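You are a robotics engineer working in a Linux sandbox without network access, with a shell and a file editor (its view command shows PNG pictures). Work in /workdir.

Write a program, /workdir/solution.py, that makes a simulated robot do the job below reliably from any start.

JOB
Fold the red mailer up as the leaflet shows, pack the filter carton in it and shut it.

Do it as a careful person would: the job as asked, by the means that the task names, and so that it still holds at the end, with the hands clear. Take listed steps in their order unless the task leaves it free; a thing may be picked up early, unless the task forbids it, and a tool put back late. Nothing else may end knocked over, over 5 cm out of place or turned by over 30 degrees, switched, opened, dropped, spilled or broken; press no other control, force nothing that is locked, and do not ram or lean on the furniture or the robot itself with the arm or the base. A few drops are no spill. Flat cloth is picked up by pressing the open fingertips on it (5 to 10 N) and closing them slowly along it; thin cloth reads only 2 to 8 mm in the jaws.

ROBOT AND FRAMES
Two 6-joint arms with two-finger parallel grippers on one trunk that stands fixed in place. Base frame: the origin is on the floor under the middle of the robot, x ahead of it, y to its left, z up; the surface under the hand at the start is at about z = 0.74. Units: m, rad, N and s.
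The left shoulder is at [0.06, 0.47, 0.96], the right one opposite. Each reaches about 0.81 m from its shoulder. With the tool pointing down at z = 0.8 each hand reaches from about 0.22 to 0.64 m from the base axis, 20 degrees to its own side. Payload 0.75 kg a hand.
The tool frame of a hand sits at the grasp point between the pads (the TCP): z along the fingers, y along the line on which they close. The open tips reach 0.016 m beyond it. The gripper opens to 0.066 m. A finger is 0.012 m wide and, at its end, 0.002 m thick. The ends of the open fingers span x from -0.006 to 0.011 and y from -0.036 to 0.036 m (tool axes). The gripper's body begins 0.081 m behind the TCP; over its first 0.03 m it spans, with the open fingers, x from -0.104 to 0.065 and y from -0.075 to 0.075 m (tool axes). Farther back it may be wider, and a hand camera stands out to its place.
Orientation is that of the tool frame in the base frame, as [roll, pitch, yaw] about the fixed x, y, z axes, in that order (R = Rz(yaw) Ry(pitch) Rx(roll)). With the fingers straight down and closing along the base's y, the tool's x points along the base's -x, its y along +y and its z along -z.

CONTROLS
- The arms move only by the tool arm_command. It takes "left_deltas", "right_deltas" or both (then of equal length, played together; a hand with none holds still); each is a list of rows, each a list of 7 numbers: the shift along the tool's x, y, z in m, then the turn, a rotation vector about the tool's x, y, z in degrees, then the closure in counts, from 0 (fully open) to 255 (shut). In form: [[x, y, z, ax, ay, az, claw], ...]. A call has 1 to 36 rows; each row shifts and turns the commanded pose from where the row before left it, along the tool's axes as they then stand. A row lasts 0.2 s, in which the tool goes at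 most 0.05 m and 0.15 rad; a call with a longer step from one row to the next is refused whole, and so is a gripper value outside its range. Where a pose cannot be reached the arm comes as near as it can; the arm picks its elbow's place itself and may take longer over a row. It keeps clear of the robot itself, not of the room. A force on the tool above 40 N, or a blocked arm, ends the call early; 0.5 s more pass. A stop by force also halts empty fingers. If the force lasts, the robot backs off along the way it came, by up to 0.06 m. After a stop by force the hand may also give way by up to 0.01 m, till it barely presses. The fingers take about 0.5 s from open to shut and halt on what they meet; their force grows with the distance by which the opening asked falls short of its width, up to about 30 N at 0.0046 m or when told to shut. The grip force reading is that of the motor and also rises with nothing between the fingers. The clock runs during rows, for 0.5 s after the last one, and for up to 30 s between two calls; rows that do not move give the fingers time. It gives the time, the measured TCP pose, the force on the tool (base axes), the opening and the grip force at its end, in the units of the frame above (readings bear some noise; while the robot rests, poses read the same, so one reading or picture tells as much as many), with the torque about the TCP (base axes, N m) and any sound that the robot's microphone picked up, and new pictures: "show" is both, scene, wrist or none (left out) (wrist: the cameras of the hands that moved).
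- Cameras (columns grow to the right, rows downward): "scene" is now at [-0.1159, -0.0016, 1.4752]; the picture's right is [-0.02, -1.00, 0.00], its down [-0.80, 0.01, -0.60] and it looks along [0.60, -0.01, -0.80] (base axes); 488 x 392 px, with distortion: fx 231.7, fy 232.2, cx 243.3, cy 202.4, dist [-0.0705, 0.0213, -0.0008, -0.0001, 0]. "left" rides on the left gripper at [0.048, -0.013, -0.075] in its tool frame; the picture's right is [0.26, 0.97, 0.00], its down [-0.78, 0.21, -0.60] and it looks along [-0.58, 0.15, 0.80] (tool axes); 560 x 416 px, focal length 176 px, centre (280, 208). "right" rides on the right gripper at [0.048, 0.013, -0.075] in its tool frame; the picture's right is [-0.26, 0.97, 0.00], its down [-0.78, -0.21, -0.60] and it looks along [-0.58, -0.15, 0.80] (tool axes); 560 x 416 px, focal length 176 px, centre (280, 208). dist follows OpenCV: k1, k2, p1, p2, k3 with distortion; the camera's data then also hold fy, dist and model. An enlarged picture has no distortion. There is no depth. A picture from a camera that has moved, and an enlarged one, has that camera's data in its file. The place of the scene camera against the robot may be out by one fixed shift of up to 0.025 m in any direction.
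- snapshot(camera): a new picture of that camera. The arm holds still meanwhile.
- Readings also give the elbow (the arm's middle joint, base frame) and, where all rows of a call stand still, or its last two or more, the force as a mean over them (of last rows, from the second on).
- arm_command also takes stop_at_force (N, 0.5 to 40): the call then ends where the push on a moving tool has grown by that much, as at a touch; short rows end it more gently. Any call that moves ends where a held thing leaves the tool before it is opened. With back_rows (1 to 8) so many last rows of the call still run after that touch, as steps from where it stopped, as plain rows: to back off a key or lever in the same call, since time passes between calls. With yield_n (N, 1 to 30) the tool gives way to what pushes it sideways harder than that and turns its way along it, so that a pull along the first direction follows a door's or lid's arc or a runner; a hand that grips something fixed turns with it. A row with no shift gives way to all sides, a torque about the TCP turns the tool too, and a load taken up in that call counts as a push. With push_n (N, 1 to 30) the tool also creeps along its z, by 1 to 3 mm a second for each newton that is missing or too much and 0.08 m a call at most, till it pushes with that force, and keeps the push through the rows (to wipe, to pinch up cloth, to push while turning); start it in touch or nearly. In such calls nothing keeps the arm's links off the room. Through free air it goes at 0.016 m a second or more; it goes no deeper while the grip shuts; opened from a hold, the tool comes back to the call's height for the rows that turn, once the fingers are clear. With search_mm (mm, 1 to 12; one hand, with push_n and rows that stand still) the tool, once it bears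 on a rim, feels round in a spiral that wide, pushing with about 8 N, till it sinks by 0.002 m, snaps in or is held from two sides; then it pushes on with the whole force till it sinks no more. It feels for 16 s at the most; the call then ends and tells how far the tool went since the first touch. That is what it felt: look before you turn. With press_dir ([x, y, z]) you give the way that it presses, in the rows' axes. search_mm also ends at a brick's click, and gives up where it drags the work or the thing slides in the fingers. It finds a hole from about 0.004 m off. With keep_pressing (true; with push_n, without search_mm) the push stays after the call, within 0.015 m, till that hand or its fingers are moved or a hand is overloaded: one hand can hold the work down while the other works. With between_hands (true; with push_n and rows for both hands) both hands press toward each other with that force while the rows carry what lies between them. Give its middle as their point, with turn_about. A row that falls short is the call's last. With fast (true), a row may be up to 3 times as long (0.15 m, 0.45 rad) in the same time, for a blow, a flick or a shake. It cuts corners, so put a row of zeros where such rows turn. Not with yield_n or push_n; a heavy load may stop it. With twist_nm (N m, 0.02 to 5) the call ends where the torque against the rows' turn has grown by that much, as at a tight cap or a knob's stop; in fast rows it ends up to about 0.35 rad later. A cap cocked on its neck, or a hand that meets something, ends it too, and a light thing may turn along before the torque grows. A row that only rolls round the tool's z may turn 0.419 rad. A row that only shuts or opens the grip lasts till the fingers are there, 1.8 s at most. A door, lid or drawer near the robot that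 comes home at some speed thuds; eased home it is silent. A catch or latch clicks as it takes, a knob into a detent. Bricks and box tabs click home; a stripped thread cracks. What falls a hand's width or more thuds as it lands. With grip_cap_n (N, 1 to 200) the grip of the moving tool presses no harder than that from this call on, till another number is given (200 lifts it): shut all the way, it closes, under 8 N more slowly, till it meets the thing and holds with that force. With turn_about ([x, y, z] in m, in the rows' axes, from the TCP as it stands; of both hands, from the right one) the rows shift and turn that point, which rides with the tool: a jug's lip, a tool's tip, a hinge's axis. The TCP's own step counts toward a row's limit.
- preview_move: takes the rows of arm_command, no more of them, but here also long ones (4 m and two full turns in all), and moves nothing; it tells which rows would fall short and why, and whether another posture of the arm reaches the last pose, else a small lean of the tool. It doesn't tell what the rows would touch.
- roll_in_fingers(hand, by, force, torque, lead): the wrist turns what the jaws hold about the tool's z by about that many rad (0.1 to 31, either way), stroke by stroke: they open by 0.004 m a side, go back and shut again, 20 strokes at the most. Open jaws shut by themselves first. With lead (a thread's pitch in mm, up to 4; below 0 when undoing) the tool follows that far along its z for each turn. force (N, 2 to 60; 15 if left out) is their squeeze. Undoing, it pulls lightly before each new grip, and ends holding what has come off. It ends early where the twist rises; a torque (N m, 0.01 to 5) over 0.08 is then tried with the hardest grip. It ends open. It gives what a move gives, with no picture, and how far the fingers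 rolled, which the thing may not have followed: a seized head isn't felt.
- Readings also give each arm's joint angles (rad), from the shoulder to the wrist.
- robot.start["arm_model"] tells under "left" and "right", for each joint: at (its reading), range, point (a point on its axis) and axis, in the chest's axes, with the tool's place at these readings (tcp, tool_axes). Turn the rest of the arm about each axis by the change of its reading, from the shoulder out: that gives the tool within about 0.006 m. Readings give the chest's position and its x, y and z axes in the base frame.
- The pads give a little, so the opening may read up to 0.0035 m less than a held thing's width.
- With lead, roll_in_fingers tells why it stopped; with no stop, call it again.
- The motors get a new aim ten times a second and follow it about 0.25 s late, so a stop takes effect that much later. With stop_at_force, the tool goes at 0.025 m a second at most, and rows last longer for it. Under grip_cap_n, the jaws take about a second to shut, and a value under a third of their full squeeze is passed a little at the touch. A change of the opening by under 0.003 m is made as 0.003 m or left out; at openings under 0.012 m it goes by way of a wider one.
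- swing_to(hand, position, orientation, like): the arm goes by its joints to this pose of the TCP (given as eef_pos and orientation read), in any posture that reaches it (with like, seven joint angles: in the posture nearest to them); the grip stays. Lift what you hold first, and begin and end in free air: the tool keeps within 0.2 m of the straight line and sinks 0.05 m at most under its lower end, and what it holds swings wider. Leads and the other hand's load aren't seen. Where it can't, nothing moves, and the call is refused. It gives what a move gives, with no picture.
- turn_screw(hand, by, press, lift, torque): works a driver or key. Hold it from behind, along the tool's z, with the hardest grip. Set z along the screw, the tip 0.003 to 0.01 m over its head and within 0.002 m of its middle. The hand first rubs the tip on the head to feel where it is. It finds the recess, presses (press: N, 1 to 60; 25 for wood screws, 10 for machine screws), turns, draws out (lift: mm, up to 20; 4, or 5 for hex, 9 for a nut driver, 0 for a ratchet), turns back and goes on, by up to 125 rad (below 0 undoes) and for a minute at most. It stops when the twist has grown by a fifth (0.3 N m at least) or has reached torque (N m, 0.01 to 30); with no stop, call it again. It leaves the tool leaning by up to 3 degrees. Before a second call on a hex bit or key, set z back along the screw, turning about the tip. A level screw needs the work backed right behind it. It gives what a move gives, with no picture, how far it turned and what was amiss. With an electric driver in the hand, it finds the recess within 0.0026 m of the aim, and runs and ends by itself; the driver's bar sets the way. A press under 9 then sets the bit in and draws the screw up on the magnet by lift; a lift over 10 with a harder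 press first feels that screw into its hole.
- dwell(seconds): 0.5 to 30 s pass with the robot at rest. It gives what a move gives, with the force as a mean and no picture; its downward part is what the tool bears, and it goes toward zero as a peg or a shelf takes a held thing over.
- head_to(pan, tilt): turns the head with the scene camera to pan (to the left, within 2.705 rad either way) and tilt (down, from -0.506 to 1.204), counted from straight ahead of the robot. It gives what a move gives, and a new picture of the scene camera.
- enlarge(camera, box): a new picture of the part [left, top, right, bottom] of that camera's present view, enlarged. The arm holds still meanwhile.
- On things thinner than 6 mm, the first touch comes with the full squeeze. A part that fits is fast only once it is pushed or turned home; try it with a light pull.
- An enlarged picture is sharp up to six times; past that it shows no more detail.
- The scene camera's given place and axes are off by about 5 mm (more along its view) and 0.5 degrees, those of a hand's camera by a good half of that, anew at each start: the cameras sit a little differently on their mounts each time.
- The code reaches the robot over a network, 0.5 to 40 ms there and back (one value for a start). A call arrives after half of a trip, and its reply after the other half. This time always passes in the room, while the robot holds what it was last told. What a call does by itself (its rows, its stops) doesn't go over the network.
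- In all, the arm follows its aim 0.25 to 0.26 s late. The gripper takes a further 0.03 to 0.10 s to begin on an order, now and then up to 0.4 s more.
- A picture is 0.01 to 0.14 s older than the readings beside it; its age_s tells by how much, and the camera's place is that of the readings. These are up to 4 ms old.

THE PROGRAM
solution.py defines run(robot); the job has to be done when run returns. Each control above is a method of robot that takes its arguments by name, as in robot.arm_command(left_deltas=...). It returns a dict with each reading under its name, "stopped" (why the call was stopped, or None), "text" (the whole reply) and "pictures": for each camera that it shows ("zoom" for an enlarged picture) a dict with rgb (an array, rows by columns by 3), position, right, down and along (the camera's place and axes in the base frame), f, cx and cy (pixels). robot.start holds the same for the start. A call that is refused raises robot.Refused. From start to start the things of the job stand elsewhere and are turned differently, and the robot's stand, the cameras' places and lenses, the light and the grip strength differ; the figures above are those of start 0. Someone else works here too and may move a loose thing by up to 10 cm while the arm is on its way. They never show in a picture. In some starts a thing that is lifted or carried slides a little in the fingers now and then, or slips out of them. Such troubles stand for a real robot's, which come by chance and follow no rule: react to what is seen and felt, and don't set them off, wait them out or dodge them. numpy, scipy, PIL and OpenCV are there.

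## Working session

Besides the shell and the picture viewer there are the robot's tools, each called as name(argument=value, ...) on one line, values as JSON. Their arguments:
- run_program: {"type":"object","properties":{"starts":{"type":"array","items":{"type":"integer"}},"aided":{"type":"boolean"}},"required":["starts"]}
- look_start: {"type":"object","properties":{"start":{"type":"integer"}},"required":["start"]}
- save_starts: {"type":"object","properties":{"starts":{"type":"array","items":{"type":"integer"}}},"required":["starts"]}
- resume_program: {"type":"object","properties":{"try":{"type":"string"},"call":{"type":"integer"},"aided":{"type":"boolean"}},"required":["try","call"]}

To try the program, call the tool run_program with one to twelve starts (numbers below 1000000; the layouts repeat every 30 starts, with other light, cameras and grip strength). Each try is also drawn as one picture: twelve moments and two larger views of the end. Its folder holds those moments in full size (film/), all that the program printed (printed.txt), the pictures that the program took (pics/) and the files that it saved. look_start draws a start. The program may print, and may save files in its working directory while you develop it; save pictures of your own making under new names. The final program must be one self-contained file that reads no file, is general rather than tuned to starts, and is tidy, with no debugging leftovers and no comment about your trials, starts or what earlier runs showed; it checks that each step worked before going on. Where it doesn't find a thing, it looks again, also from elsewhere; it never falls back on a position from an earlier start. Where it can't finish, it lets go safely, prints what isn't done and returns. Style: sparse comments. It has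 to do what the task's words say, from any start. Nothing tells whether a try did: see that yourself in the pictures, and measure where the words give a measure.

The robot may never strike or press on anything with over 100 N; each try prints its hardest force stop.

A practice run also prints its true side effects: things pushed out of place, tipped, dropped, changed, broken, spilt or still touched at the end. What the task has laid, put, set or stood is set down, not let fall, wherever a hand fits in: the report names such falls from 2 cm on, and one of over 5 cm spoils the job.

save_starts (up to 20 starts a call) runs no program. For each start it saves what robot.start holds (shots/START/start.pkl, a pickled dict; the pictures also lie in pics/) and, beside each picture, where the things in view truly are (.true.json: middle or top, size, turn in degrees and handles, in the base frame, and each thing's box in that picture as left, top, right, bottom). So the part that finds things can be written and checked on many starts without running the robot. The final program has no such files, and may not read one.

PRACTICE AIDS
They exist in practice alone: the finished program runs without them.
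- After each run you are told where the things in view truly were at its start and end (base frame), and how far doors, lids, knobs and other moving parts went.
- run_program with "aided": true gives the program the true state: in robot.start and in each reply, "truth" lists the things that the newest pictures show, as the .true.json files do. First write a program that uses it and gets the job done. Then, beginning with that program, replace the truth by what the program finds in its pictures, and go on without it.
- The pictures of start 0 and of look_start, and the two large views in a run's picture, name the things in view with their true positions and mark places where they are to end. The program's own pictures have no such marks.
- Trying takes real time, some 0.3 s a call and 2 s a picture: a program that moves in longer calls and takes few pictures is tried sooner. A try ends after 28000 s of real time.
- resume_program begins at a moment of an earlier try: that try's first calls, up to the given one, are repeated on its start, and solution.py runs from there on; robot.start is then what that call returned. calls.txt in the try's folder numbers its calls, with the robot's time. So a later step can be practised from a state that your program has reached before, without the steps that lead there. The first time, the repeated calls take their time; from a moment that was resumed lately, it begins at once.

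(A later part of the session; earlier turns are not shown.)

```bash
cd /workdir && ls -la src dev && wc -l src/*.py && cat build.py x.sh
```

```text
dev:
total 116
drwxr-xr-x 2 agent agent 4096 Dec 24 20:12 .
drwxr-xr-x 9 agent agent 4096 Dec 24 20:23 ..
-rw-r--r-- 1 agent agent 2901 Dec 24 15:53 base0.py
-rw-r--r-- 1 agent agent 3496 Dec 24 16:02 cal.py
-rw-r--r-- 1 agent agent 4551 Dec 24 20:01 devlib.py
-rw-r--r-- 1 agent agent 2573 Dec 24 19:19 dry.py
-rw-r--r-- 1 agent agent 1489 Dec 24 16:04 exp_fr.py
-rw-r--r-- 1 agent agent 2455 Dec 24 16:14 fing.py
-rw-r--r-- 1 agent agent 1526 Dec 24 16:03 fr.py
-rw-r--r-- 1 agent agent 1145 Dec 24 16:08 fr2.py
-rw-r--r-- 1 agent agent  883 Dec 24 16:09 fr3.py
-rw-r--r-- 1 agent agent 1367 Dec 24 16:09 fr4.py
-rw-r--r-- 1 agent agent 1913 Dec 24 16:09 fr5.py
-rw-r--r-- 1 agent agent 1845 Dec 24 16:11 fr6.py
-rw-r--r-- 1 agent agent 3357 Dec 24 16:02 kin0.py
-rw-r--r-- 1 agent agent  570 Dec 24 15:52 mont.py
-rw-r--r-- 1 agent agent  435 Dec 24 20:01 off.py
-rw-r--r-- 1 agent agent 1153 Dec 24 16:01 poly.py
-rw-r--r-- 1 agent agent  814 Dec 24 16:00 rect.py
-rw-r--r-- 1 agent agent 1569 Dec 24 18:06 search.py
-rw-r--r-- 1 agent agent  136 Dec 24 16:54 x1.py
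-rw-r--r-- 1 agent agent  645 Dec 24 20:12 x2.py
-rw-r--r-- 1 agent agent  192 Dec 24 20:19 x3.py
-rw-r--r-- 1 agent agent 1078 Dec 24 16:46 x4.py
-rw-r--r-- 1 agent agent  364 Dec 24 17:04 x5.py
-rw-r--r-- 1 agent agent  966 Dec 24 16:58 x6.py
-rw-r--r-- 1 agent agent 2188 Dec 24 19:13 x_liftroll.py
-rw-r--r-- 1 agent agent 1538 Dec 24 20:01 xlib.py

src:
total 80
drwxr-xr-x 2 agent agent  4096 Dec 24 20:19 .
drwxr-xr-x 9 agent agent  4096 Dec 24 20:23 ..
-rw-r--r-- 1 agent agent  2307 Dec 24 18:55 a_base.py
-rw-r--r-- 1 agent agent 13749 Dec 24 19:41 b_arm.py
-rw-r--r-- 1 agent agent  4417 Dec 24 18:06 c_model.py
-rw-r--r-- 1 agent agent  8159 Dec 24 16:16 d_vision.py
-rw-r--r-- 1 agent agent  5975 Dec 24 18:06 e_bench.py
-rw-r--r-- 1 agent agent  5126 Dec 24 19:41 g_hands.py
-rw-r--r-- 1 agent agent  9636 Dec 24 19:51 h_walls.py
-rw-r--r-- 1 agent agent  5738 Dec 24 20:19 i_lid.py
  102 src/a_base.py
  275 src/b_arm.py
   98 src/c_model.py
  173 src/d_vision.py
  119 src/e_bench.py
  111 src/g_hands.py
  181 src/h_walls.py
  107 src/i_lid.py
 1166 total
import sys,glob,base64,zlib,pickle
src=''.join(open(f).read() for f in sorted(glob.glob('/workdir/src/*.py')))
if len(sys.argv)>1:
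    src+=open('/workdir/dev/devlib.py').read()+open(sys.argv[1]).read()
    raw=open(sys.argv[2],'rb').read() if len(sys.argv)>2 else b''
    src+='\nSTATE=%r\n'%base64.b64encode(raw).decode()
    if raw: print('resume at call',pickle.loads(zlib.decompress(raw))[2])
compile(src,'solution.py','exec'); open('/workdir/solution.py','w').write(src)
#!/bin/bash
# x.sh dev/xN.py [ck]
cd /workdir; cat dev/xlib.py $1 > /tmp/x.py; python3 build.py /tmp/x.py $2
```

```bash
cd /workdir && cat src/a_base.py src/b_arm.py src/c_model.py
```

```text
"""Folds the red mailer, packs the filter carton in it and shuts it.

Lengths are in mm. Joint angles are in rad, all other angles in degrees.
The mailer's frame has its origin under the middle of the floor, x along the
long side and y toward the lid.
"""
import re
from collections import namedtuple

import cv2
import numpy as np
from scipy import ndimage
from scipy.optimize import least_squares
from scipy.spatial import cKDTree
from scipy.spatial.transform import Rotation

TABLE = 740.0
EX, EY, EZ = np.eye(3)


class Failure(Exception):
    """A step could not be done."""


def vec(*values):
    return np.array(values, float)


def unit(v):
    return np.asarray(v, float) / np.linalg.norm(v)


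def sin(deg):
    return np.sin(np.radians(deg))


def cos(deg):
    return np.cos(np.radians(deg))


def wrap(deg):
    return (deg + 180.0) % 360.0 - 180.0


def turn(rotvec):
    return cv2.Rodrigues(np.array(rotvec, float))[0]


def about(axis, deg):
    return turn(unit(axis) * np.radians(deg))


def rotvec_of(R):
    return Rotation.from_matrix(R).as_rotvec()


class Pose:
    """A rigid transform."""

    def __init__(self, p=(0, 0, 0), R=np.eye(3)):
        self.p, self.R = np.array(p, float), np.array(R, float)

    def __matmul__(self, other):
        return Pose(self.p + self.R @ other.p, self.R @ other.R)

    def __call__(self, points):
        return np.asarray(points, float) @ self.R.T + self.p

    def inv(self):
        return Pose(-self.R.T @ self.p, self.R.T)

    def moved(self, shift):
        return Pose(self.p + shift, self.R)

    def toward(self, other, part):
        step = turn(part * rotvec_of(self.R.T @ other.R))
        return Pose(self.p + part * (other.p - self.p), self.R @ step)

    def twist(self):
        return np.r_[self.p, rotvec_of(self.R)]

    @property
    def yaw(self):
        return np.degrees(np.arctan2(self.R[1, 0], self.R[0, 0]))


def small_pose(twist):
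    return Pose(twist[:3], turn(twist[3:]))


def on_table(x, y, yaw):
    return Pose((x, y, TABLE), about(EZ, yaw))


def axes(along, closing):
    """The hand's axes for fingers that point along one direction and close along another."""
    z = unit(along)
    y = unit(closing - z * np.dot(closing, z))
    return np.column_stack([np.cross(y, z), y, z])


DOWN = axes(-EZ, EY)


# ---------------------------------------------------------------- the arms

UPPER_ARM = vec(59.5, 0, 300)
FOREARM, WRIST_TO_TCP = 300.0, 199.7
TIP = Pose((3.5, 0, 16))  # midway between the ends of the fingers
OPEN = 66.0
STIFFNESS = vec(150, 330, 280, 30, 90, 15)  # N m / rad
DROOP = np.radians([0, 0.2, 0.12, 0.6, 0.2, 1.4])  # per N m of gravity
PLAY = np.radians([0.19, 0.47, 0.43, 0.16, 0.24, 0.18])  # half the band in which friction holds a joint
PLAY_PER_LOAD = np.radians([0, 0.087, 0, 0, 0, 0])
ROW_TIME, MAX_ROWS = 0.2, 36
READY = vec(0, 0, 1.5, 0, 1.5, 0)


def block(*spans, step=12.0):
    """Points on the faces of a box."""
    ticks = [np.linspace(a, b, max(2, int((b - a) / step) + 2)) for a, b in spans]
    grid = np.stack(np.meshgrid(*ticks), -1).reshape(-1, 3)
    return grid[np.any((grid == grid.min(0)) | (grid == grid.max(0)), axis=1)]


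# The hand's shape, counted from the fingertips.
PALM = np.concatenate([block((-29, 22), (-75, 75), (-127, -97)), block((-108, -29), (-21, 21), (-156, -97)),
                       block((27, 62), (-25, 25), (-116, -81)), block((-29, 22), (-30, 30), (-230, -127), step=20)])
FINGER = np.array([(x, y, -back) for back, e in ((b, min(b, 70)) for b in range(0, 98, 6))
                   for x in np.linspace(-4.8 - 0.31 * e, 4.9 + 0.2 * e, 3) for y in (0, 2 + 0.4 * e)])

# A point of a path: the pose of the fingertips, their opening and the force they exert.
Way = namedtuple("Way", "pose gap push", defaults=(None, (0, 0, 0)))


class Arm:
    """One arm: its kinematics, its calibration and what its motors were last told."""

    def __init__(self, name, start):
        self.name = name
        self.sign = 1 if name == "right" else -1
        model = start["arm_model"][name]
        self.shoulder = 1000 * (vec(*model["point"][1]) + start["chest position"])
        self.limits = np.delete(model["range"], 2, axis=0)
        self.stand, self.offsets, self.hand = Pose(), np.zeros(6), TIP
        self.gap, self.push = OPEN, np.zeros(3)
        self.read(start)
        self.lose_aim()

    def chain(self, q):
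        """The joints' axes, a point on each, and the TCP, as the motors count them."""
        spin = EZ * self.sign
        R, joint_axes, frames = np.eye(3), [], []
        for axis, angle in zip((spin, EY, EY, spin, EY, spin), q):
            joint_axes.append(R @ axis)
            R = R @ turn(axis * angle)
            frames.append(R)
        elbow = self.shoulder + frames[1] @ UPPER_ARM
        wrist = elbow + frames[2][:, 2] * FOREARM
        points = [self.shoulder, self.shoulder, elbow, wrist, wrist, wrist]
        return np.array(joint_axes), np.array(points), Pose(wrist + R[:, 2] * WRIST_TO_TCP, R)

    def forward(self, q):
        return self.chain(q)[2]

    def inverse(self, tcp, near, flips=(1, -1)):
        w = tcp.p - tcp.R[:, 2] * WRIST_TO_TCP - self.shoulder
        upper, bend = np.linalg.norm(UPPER_ARM), np.arctan2(UPPER_ARM[0], UPPER_ARM[2])
        elbow = np.arccos(np.clip((w @ w - upper**2 - FOREARM**2) / (2 * upper * FOREARM), -1, 1))
        heading = np.arctan2(w[1], w[0])
        lean = np.arctan2(np.hypot(w[0], w[1]), w[2])
        lean -= np.arctan2(FOREARM * np.sin(elbow), upper + FOREARM * np.cos(elbow))
        M = (turn(EZ * heading) @ turn(EY * (lean + elbow))).T @ tcp.R
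        options = []
        for flip in flips:
            q = vec(self.sign * heading, lean - bend, elbow + bend,
                    self.sign * np.arctan2(flip * M[1, 2], flip * M[0, 2]),
                    flip * np.arccos(np.clip(M[2, 2], -1, 1)),
                    self.sign * np.arctan2(flip * M[2, 1], -flip * M[2, 0]))
            options.append(near + (q - near + np.pi) % (2 * np.pi) - np.pi)
        return min(options, key=lambda q: np.abs(q - near).sum())

    def flange(self, q):
        return self.stand @ self.forward(q + self.offsets)

    def joints_for(self, pose, near=READY):
        tcp = self.stand.inv() @ pose @ self.hand.inv()
        return self.inverse(tcp, near + self.offsets, (1,)) - self.offsets

    def hull(self, q, gap):
        """Points on the fingers, and points on the rest of the hand and on the forearm."""
        _, points, tcp = self.chain(q + self.offsets)
        hand = self.stand @ tcp @ self.hand
        forearm = np.linspace(points[3], points[2], 12)[:, None] + 25 * np.r_[np.eye(3), -np.eye(3)]
        fingers = np.concatenate([(FINGER + EY * gap / 2) * (1, s, 1) for s in (-1, 1)])
        return hand(fingers), np.concatenate([hand(PALM), self.stand(forearm.reshape(-1, 3))])

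    def margin(self, q):
        """How far the joints are from their ends and from a straight elbow."""
        return min((q - self.limits[:, 0]).min(), (self.limits[:, 1] - q).min(), q[2] - 0.22)

    @property
    def pose(self):
        return self.flange(self.q) @ self.hand

    def sag(self, q):
        """How far gravity draws each joint from its aim, and the joint's play."""
        joint_axes, points, tcp = self.chain(q)
        shoulder, elbow, wrist = points[1:4]
        masses = ((1, 0.80, shoulder + 0.68 * (elbow - shoulder)),
                  (2, 0.73, elbow + 0.62 * (wrist - elbow)),
                  (5, 0.76, tcp((-12, 0, -110))))
        torque = np.zeros(6)
        for last, mass, centre in masses:
            lever = np.cross(joint_axes, centre - points)[:last + 1, 2]
            torque[:last + 1] -= 9.8e-3 * mass * lever
        return DROOP * torque, PLAY + PLAY_PER_LOAD * np.abs(torque)

    def aim_for(self, q, direction, push):
        """The aim that takes the joints to q, moving in the given directions and exerting a force."""
        droop, play = self.sag(q)
        joint_axes, points, tcp = self.chain(q)
        torque = 1e-3 * np.cross(joint_axes, tcp(TIP.p) - points) @ push
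        return q - droop + direction * play + torque / STIFFNESS

    def read(self, reply):
        rough = np.delete(reply[self.name + "_joint angles"], 2)
        R = Rotation.from_euler("xyz", reply[self.name + "_orientation"]).as_matrix()
        self.tcp = Pose(1000 * vec(*reply[self.name + "_eef_pos"]), R)
        self.q = self.inverse(self.tcp, rough)
        self.width = 1000 * reply[self.name + "_width"]

    def lose_aim(self):
        """Start afresh from the measured pose where the commanded one isn't known."""
        self.aim = self.q - self.sag(self.q)[0]
        self.direction, self.push, self.doubt = np.zeros(6), np.zeros(3), 1.0
        self.goal = self.q.copy()

    def expected(self, q, aims):
        """Where the joints come to rest in free air after these aims."""
        for aim in aims:
            droop, play = self.sag(q)
            q = np.clip(q, aim + droop - play, aim + droop + play)
        return q


def between(route, step):
    return [a + (b - a) * k / count for a, b in zip(route, route[1:])
            for count in [int(np.abs(b - a).max() / step) + 1] for k in range(1, count + 1)]


class Rig:
    """Moves the arms along paths, making up for their sag and friction."""

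    carrying, sounds = False, []

    def __init__(self, robot):
        self.robot = robot
        self.left, self.right = Arm("left", robot.start), Arm("right", robot.start)
        self.arms = (self.left, self.right)
        self.reply, self.sounds = robot.start, []

    def other(self, arm):
        return self.left if arm is self.right else self.right

    def take(self, reply):
        self.reply = reply
        self.sounds = self.sounds + re.findall(r"\w+", str(reply.get("heard", "")))
        for arm in self.arms:
            arm.read(reply)
        return reply

    def move(self, paths, speed=120.0, free=False, **options):
        """Plays one path for each given arm, point by point in step with each other.

        With free, the hands touch nothing heavy, so the miss at the end tells about the aim.
        """
        steps = {arm: [] for arm in paths}
        last = {arm: Way(arm.flange(arm.goal) @ arm.hand, arm.gap, arm.push) for arm in paths}
        for k in range(max(map(len, paths.values()))):
            ways = {arm: path[min(k, len(path) - 1)] for arm, path in paths.items()}
            count = max(self.rows_between(last[arm].pose, ways[arm].pose, speed) for arm in paths)
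            for arm, way in ways.items():
                way = Way(way.pose, last[arm].gap if way.gap is None else way.gap, vec(*way.push))
                for part in np.arange(1, count + 1) / count:
                    near = steps[arm][-1][0] if steps[arm] else arm.goal
                    q = arm.joints_for(last[arm].pose.toward(way.pose, part), near)
                    steps[arm].append((q, way.gap, last[arm].push + part * (way.push - last[arm].push)))
                last[arm] = way
        return self.play(steps, free, lead=speed < 100, **options)

    def swing(self, arm, route, speed=0.7, **options):
        """Takes an arm through free air from one set of joints to the next."""
        joints = between([arm.goal, *route], speed * ROW_TIME)
        return self.play({arm: [(q, arm.gap, np.zeros(3)) for q in joints]}, True, **options)

    @staticmethod
    def rows_between(a, b, speed):
        angle = np.linalg.norm(rotvec_of(a.R.T @ b.R))
        by_turn = angle / min(0.12, speed * ROW_TIME / 110)
        return int(max(np.linalg.norm(b.p - a.p) / (speed * ROW_TIME), by_turn) - 1e-6) + 1

    def play(self, steps, free, lead=False, **options):
        for arm, path in steps.items():
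            if min(arm.margin(q) for q, _, _ in path) < 0.03:
                raise Failure(f"the {arm.name} arm cannot reach where it has to go")
        rows = {arm: [] for arm in steps}
        now = {arm: (arm.goal, arm.direction, arm.gap, arm.push) for arm in steps}
        for k in range(len(next(iter(steps.values())))):
            turned = {arm: np.where(np.abs(path[k][0] - now[arm][0]) > 4e-4,
                                    np.sign(path[k][0] - now[arm][0]), now[arm][1]) for arm, path in steps.items()}
            # Joints that reverse first take up their play, while the hand stands still.
            if lead and any(np.any((turned[a] != now[a][1])[1:3] & (np.abs(steps[a][k][0] - now[a][0])[1:3] > 3e-3))
                            for a in steps):
                for arm, (q, _, gap, push) in now.items():
                    rows[arm].append((arm.aim_for(q, turned[arm], push), gap))
            for arm, path in steps.items():
                q, gap, push = path[k]
                rows[arm].append((arm.aim_for(q, turned[arm], push), gap))
                now[arm] = (q, turned[arm], gap, push)
        expected = {arm: arm.expected(arm.q, [aim for aim, _ in rows[arm]]) for arm in steps}
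        for arm, state in now.items():
            arm.goal, arm.direction, arm.gap, arm.push = state
        self.send(rows, options)
        for arm in steps:
            if free and not arm.push.any():
                miss = arm.q - expected[arm]
                arm.aim = arm.aim + arm.doubt * miss
                arm.doubt = max(0.35, 0.7 * arm.doubt)
        return self.reply

    def send(self, rows, options):
        deltas, source = {arm: [] for arm in rows}, []
        for k in range(len(next(iter(rows.values())))):
            spans = {arm: (arm.forward(arm.aim), arm.forward(path[k][0])) for arm, path in rows.items()}
            twists = [(a.inv() @ b).twist() for a, b in spans.values()]
            parts = int(max(max(np.linalg.norm(t[:3]) / 48, np.linalg.norm(t[3:]) / 0.145) for t in twists)) + 1
            source += [k] * parts
            for arm, (a, b) in spans.items():
                arm.aim, gap = rows[arm][k]
                claw = float(np.clip(255 * (1 - gap / OPEN), 0, 255))
                for i in range(parts):
                    t = (a.toward(b, i / parts).inv() @ a.toward(b, (i + 1) / parts)).twist()
                    deltas[arm].append([*map(float, t[:3] / 1000), *map(float, np.degrees(t[3:])), claw])
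        for first in range(0, len(source), MAX_ROWS):
            call = {arm.name + "_deltas": d[first:first + MAX_ROWS] for arm, d in deltas.items()}
            extra = {k: v for k, v in options.items() if k != "show" or first + MAX_ROWS >= len(source)}
            reply = self.take(self.robot.arm_command(**call, **extra))
            short = [f"{key}: {reply[key]}" for key in reply if " hand " in key and "row" in str(reply[key])]
            # A flap that slides out between the fingers ends the call too, and that does no harm.
            slid = re.search(r"row (\d+).*left the tool", reply["stopped"] or "")
            if slid and not self.carrying:
                for arm in rows:
                    arm.aim, arm.doubt = arm.q - arm.sag(arm.q)[0], 1.0
                k = source[min(first + int(slid.group(1)), len(source)) - 1]
                return self.send({arm: path[k:] for arm, path in rows.items()}, options)
            if reply["stopped"] or short:
                for arm in self.arms:
                    if reply["stopped"] or any(text.startswith(arm.name) for text in short):
                        arm.lose_aim()
                raise Stopped(reply["stopped"] or short[0])

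    def settle(self, arms, within=1.2, tries=3):
        """Corrects the hands in free air till they are where their paths ended."""
        for _ in range(tries):
            off = [arm for arm in arms
                   if np.linalg.norm(arm.pose.p - (arm.flange(arm.goal) @ arm.hand).p) > within]
            if not off:
                return
            steps = {arm: [(arm.goal, arm.gap, np.zeros(3))] for arm in off}
            for arm in off:
                arm.goal = np.where(np.abs(arm.q - arm.goal) > 1.2e-3, arm.q, arm.goal)
            self.play(steps, True)


class Stopped(Failure):
    """The robot ended a move early."""


# ---------------------------------------------------------------- the mailer

CARD = 2.7  # thickness
HALF_X, HALF_Y, WALL = 88.4, 51.5, 53.0
CARTON = vec(50, 100, 28)

# A panel as it lies in the flat blank: the point and the axis of its crease, and its corners.
# cuts lists the sides, by their first corner, that are cut edges and not creases.
Panel = namedtuple("Panel", "parent pivot axis corners cuts")


def symmetric(half):
    return half + [(-x, y) for x, y in reversed(half)]


def blank():
    panels = {
        "floor": Panel(None, None, None, symmetric([(88.4, -51.5), (88.4, 51.5)]), ()),
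        "front": Panel("floor", (0, -51.5), -EX, symmetric([(8, -96), (11, -104.5), (85.6, -104.5), (85.6, -51.5)]),
                       (1, 5)),
        "back": Panel("floor", (0, 51.5), EX, symmetric([(85.6, 51.5), (85.6, 104.6)]), ()),
        "lid": Panel("back", (0, 104.6), EX, symmetric([(77.7, 104.6), (77.7, 204.3)]), ()),
        "tuck": Panel("lid", (0, 204.3), EX,
                      symmetric([(72.4, 204.3), (72.4, 227.3), (71, 236.3), (66.5, 244), (59, 249.4), (50, 250.8)]),
                      tuple(range(11))),
    }
    ear = [(85, 54.7), (128.8, 54.8), (132.4, 58.4), (132.4, 86.7), (107.4, 101), (85, 102.3)]
    wing = [(77, 107.3), (88.2, 110.1), (99.7, 117.9), (110.8, 131.7), (120.9, 148.6), (120.9, 182), (77, 197.6)]
    for s in (-1, 1):
        sided = {
            "front ear": ("front", 85, [(x, -y) for x, y in ear], (1, 2, 3, 4)),
            "back ear": ("back", 85, ear, (1, 2, 3, 4)),
            "outer": ("floor", 88.4, [(88.4, -52.7), (141.4, -52.7), (141.4, 52.7), (88.4, 52.7)], ()),
            "top": (("outer", s), 141.4, [(141.4, -48.7), (148.2, -48.4), (148.2, 48.4), (141.4, 48.7)], (0, 2)),
            "inner": (("top", s), 148.2,
                      [(148.2, -48.4), (199.3, -45.7), (199.3, -12), (199.3, 12), (199.3, 45.7), (148.2, 48.4)],
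                      (0, 1, 3, 4)),
            "wing": ("lid", 77, wing, tuple(range(6))),
        }
        for name, (parent, x, corners, cuts) in sided.items():
            panels[name, s] = Panel(parent, (s * x, 0), -s * EY, [(s * a, b) for a, b in corners], cuts)
    return panels


PANELS = blank()


def placed(angles):
    """Where each panel's flat coordinates lie in the mailer's frame, z = 0 in the middle of the card."""
    frames = {}
    for name, panel in PANELS.items():
        if panel.parent is None:
            frames[name] = Pose((0, 0, CARD / 2))
        else:
            R, pivot = turn(panel.axis * np.radians(angles.get(name, 0.0))), vec(*panel.pivot, 0)
            frames[name] = frames[panel.parent] @ Pose(pivot - R @ pivot, R)
    return frames


def rim(name, sides, spacing=3.0):
    """Points along sides of a panel, each with a point further along and one further out."""
    corners = np.c_[PANELS[name].corners, np.zeros(len(PANELS[name].corners))]
    out = []
    for i in sides:
        a, b = corners[i], corners[(i + 1) % len(corners)]
        along = unit(b - a)
        outward = np.cross(along, EZ)
        outward *= np.sign(outward @ ((a + b) / 2 - corners.mean(0)))
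        count = max(1, int(np.linalg.norm(b - a) / spacing))
        for part in (np.arange(count) + 0.5) / count:
            p = a + part * (b - a)
            out.append([p, p + along, p + outward])
    return np.array(out).reshape(-1, 3, 3)


def face(name, spacing):
    """Points all over a panel."""
    corners = np.float32(PANELS[name].corners)
    grid = block(*zip(corners.min(0), corners.max(0)), (0, 0), step=spacing)
    inside = [cv2.pointPolygonTest(corners, (x, y), True) > -0.1 for x, y, _ in grid]
    return np.concatenate([np.unique(grid[inside], axis=0), np.c_[corners, np.zeros(len(corners))]])


FACES = {name: face(name, 6.0) for name in PANELS}
FLAT_RIM = np.concatenate([rim(name, panel.cuts) for name, panel in PANELS.items()]) + EZ * CARD


def finger_rim():
    """The outlines of the open fingers' ends as a hand's camera sees them, in the tool's frame."""
    out = []
    for s in (-1, 1):
        for a, b, outward in (((-1.3, 33, 16), (8.4, 33, 16), EZ), ((-1.3, 33, 16), (-8, 34.7, -4), -EX),
                              ((8.4, 35.3, 16), (12.6, 43.5, -4), EX + s * EY)):
            a, b = vec(*a) * (1, s, 1), vec(*b) * (1, s, 1)
            out += [[p, p + unit(b - a), p + outward] for p in np.linspace(a, b, 12)[2:-2]]
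    return np.array(out)
```

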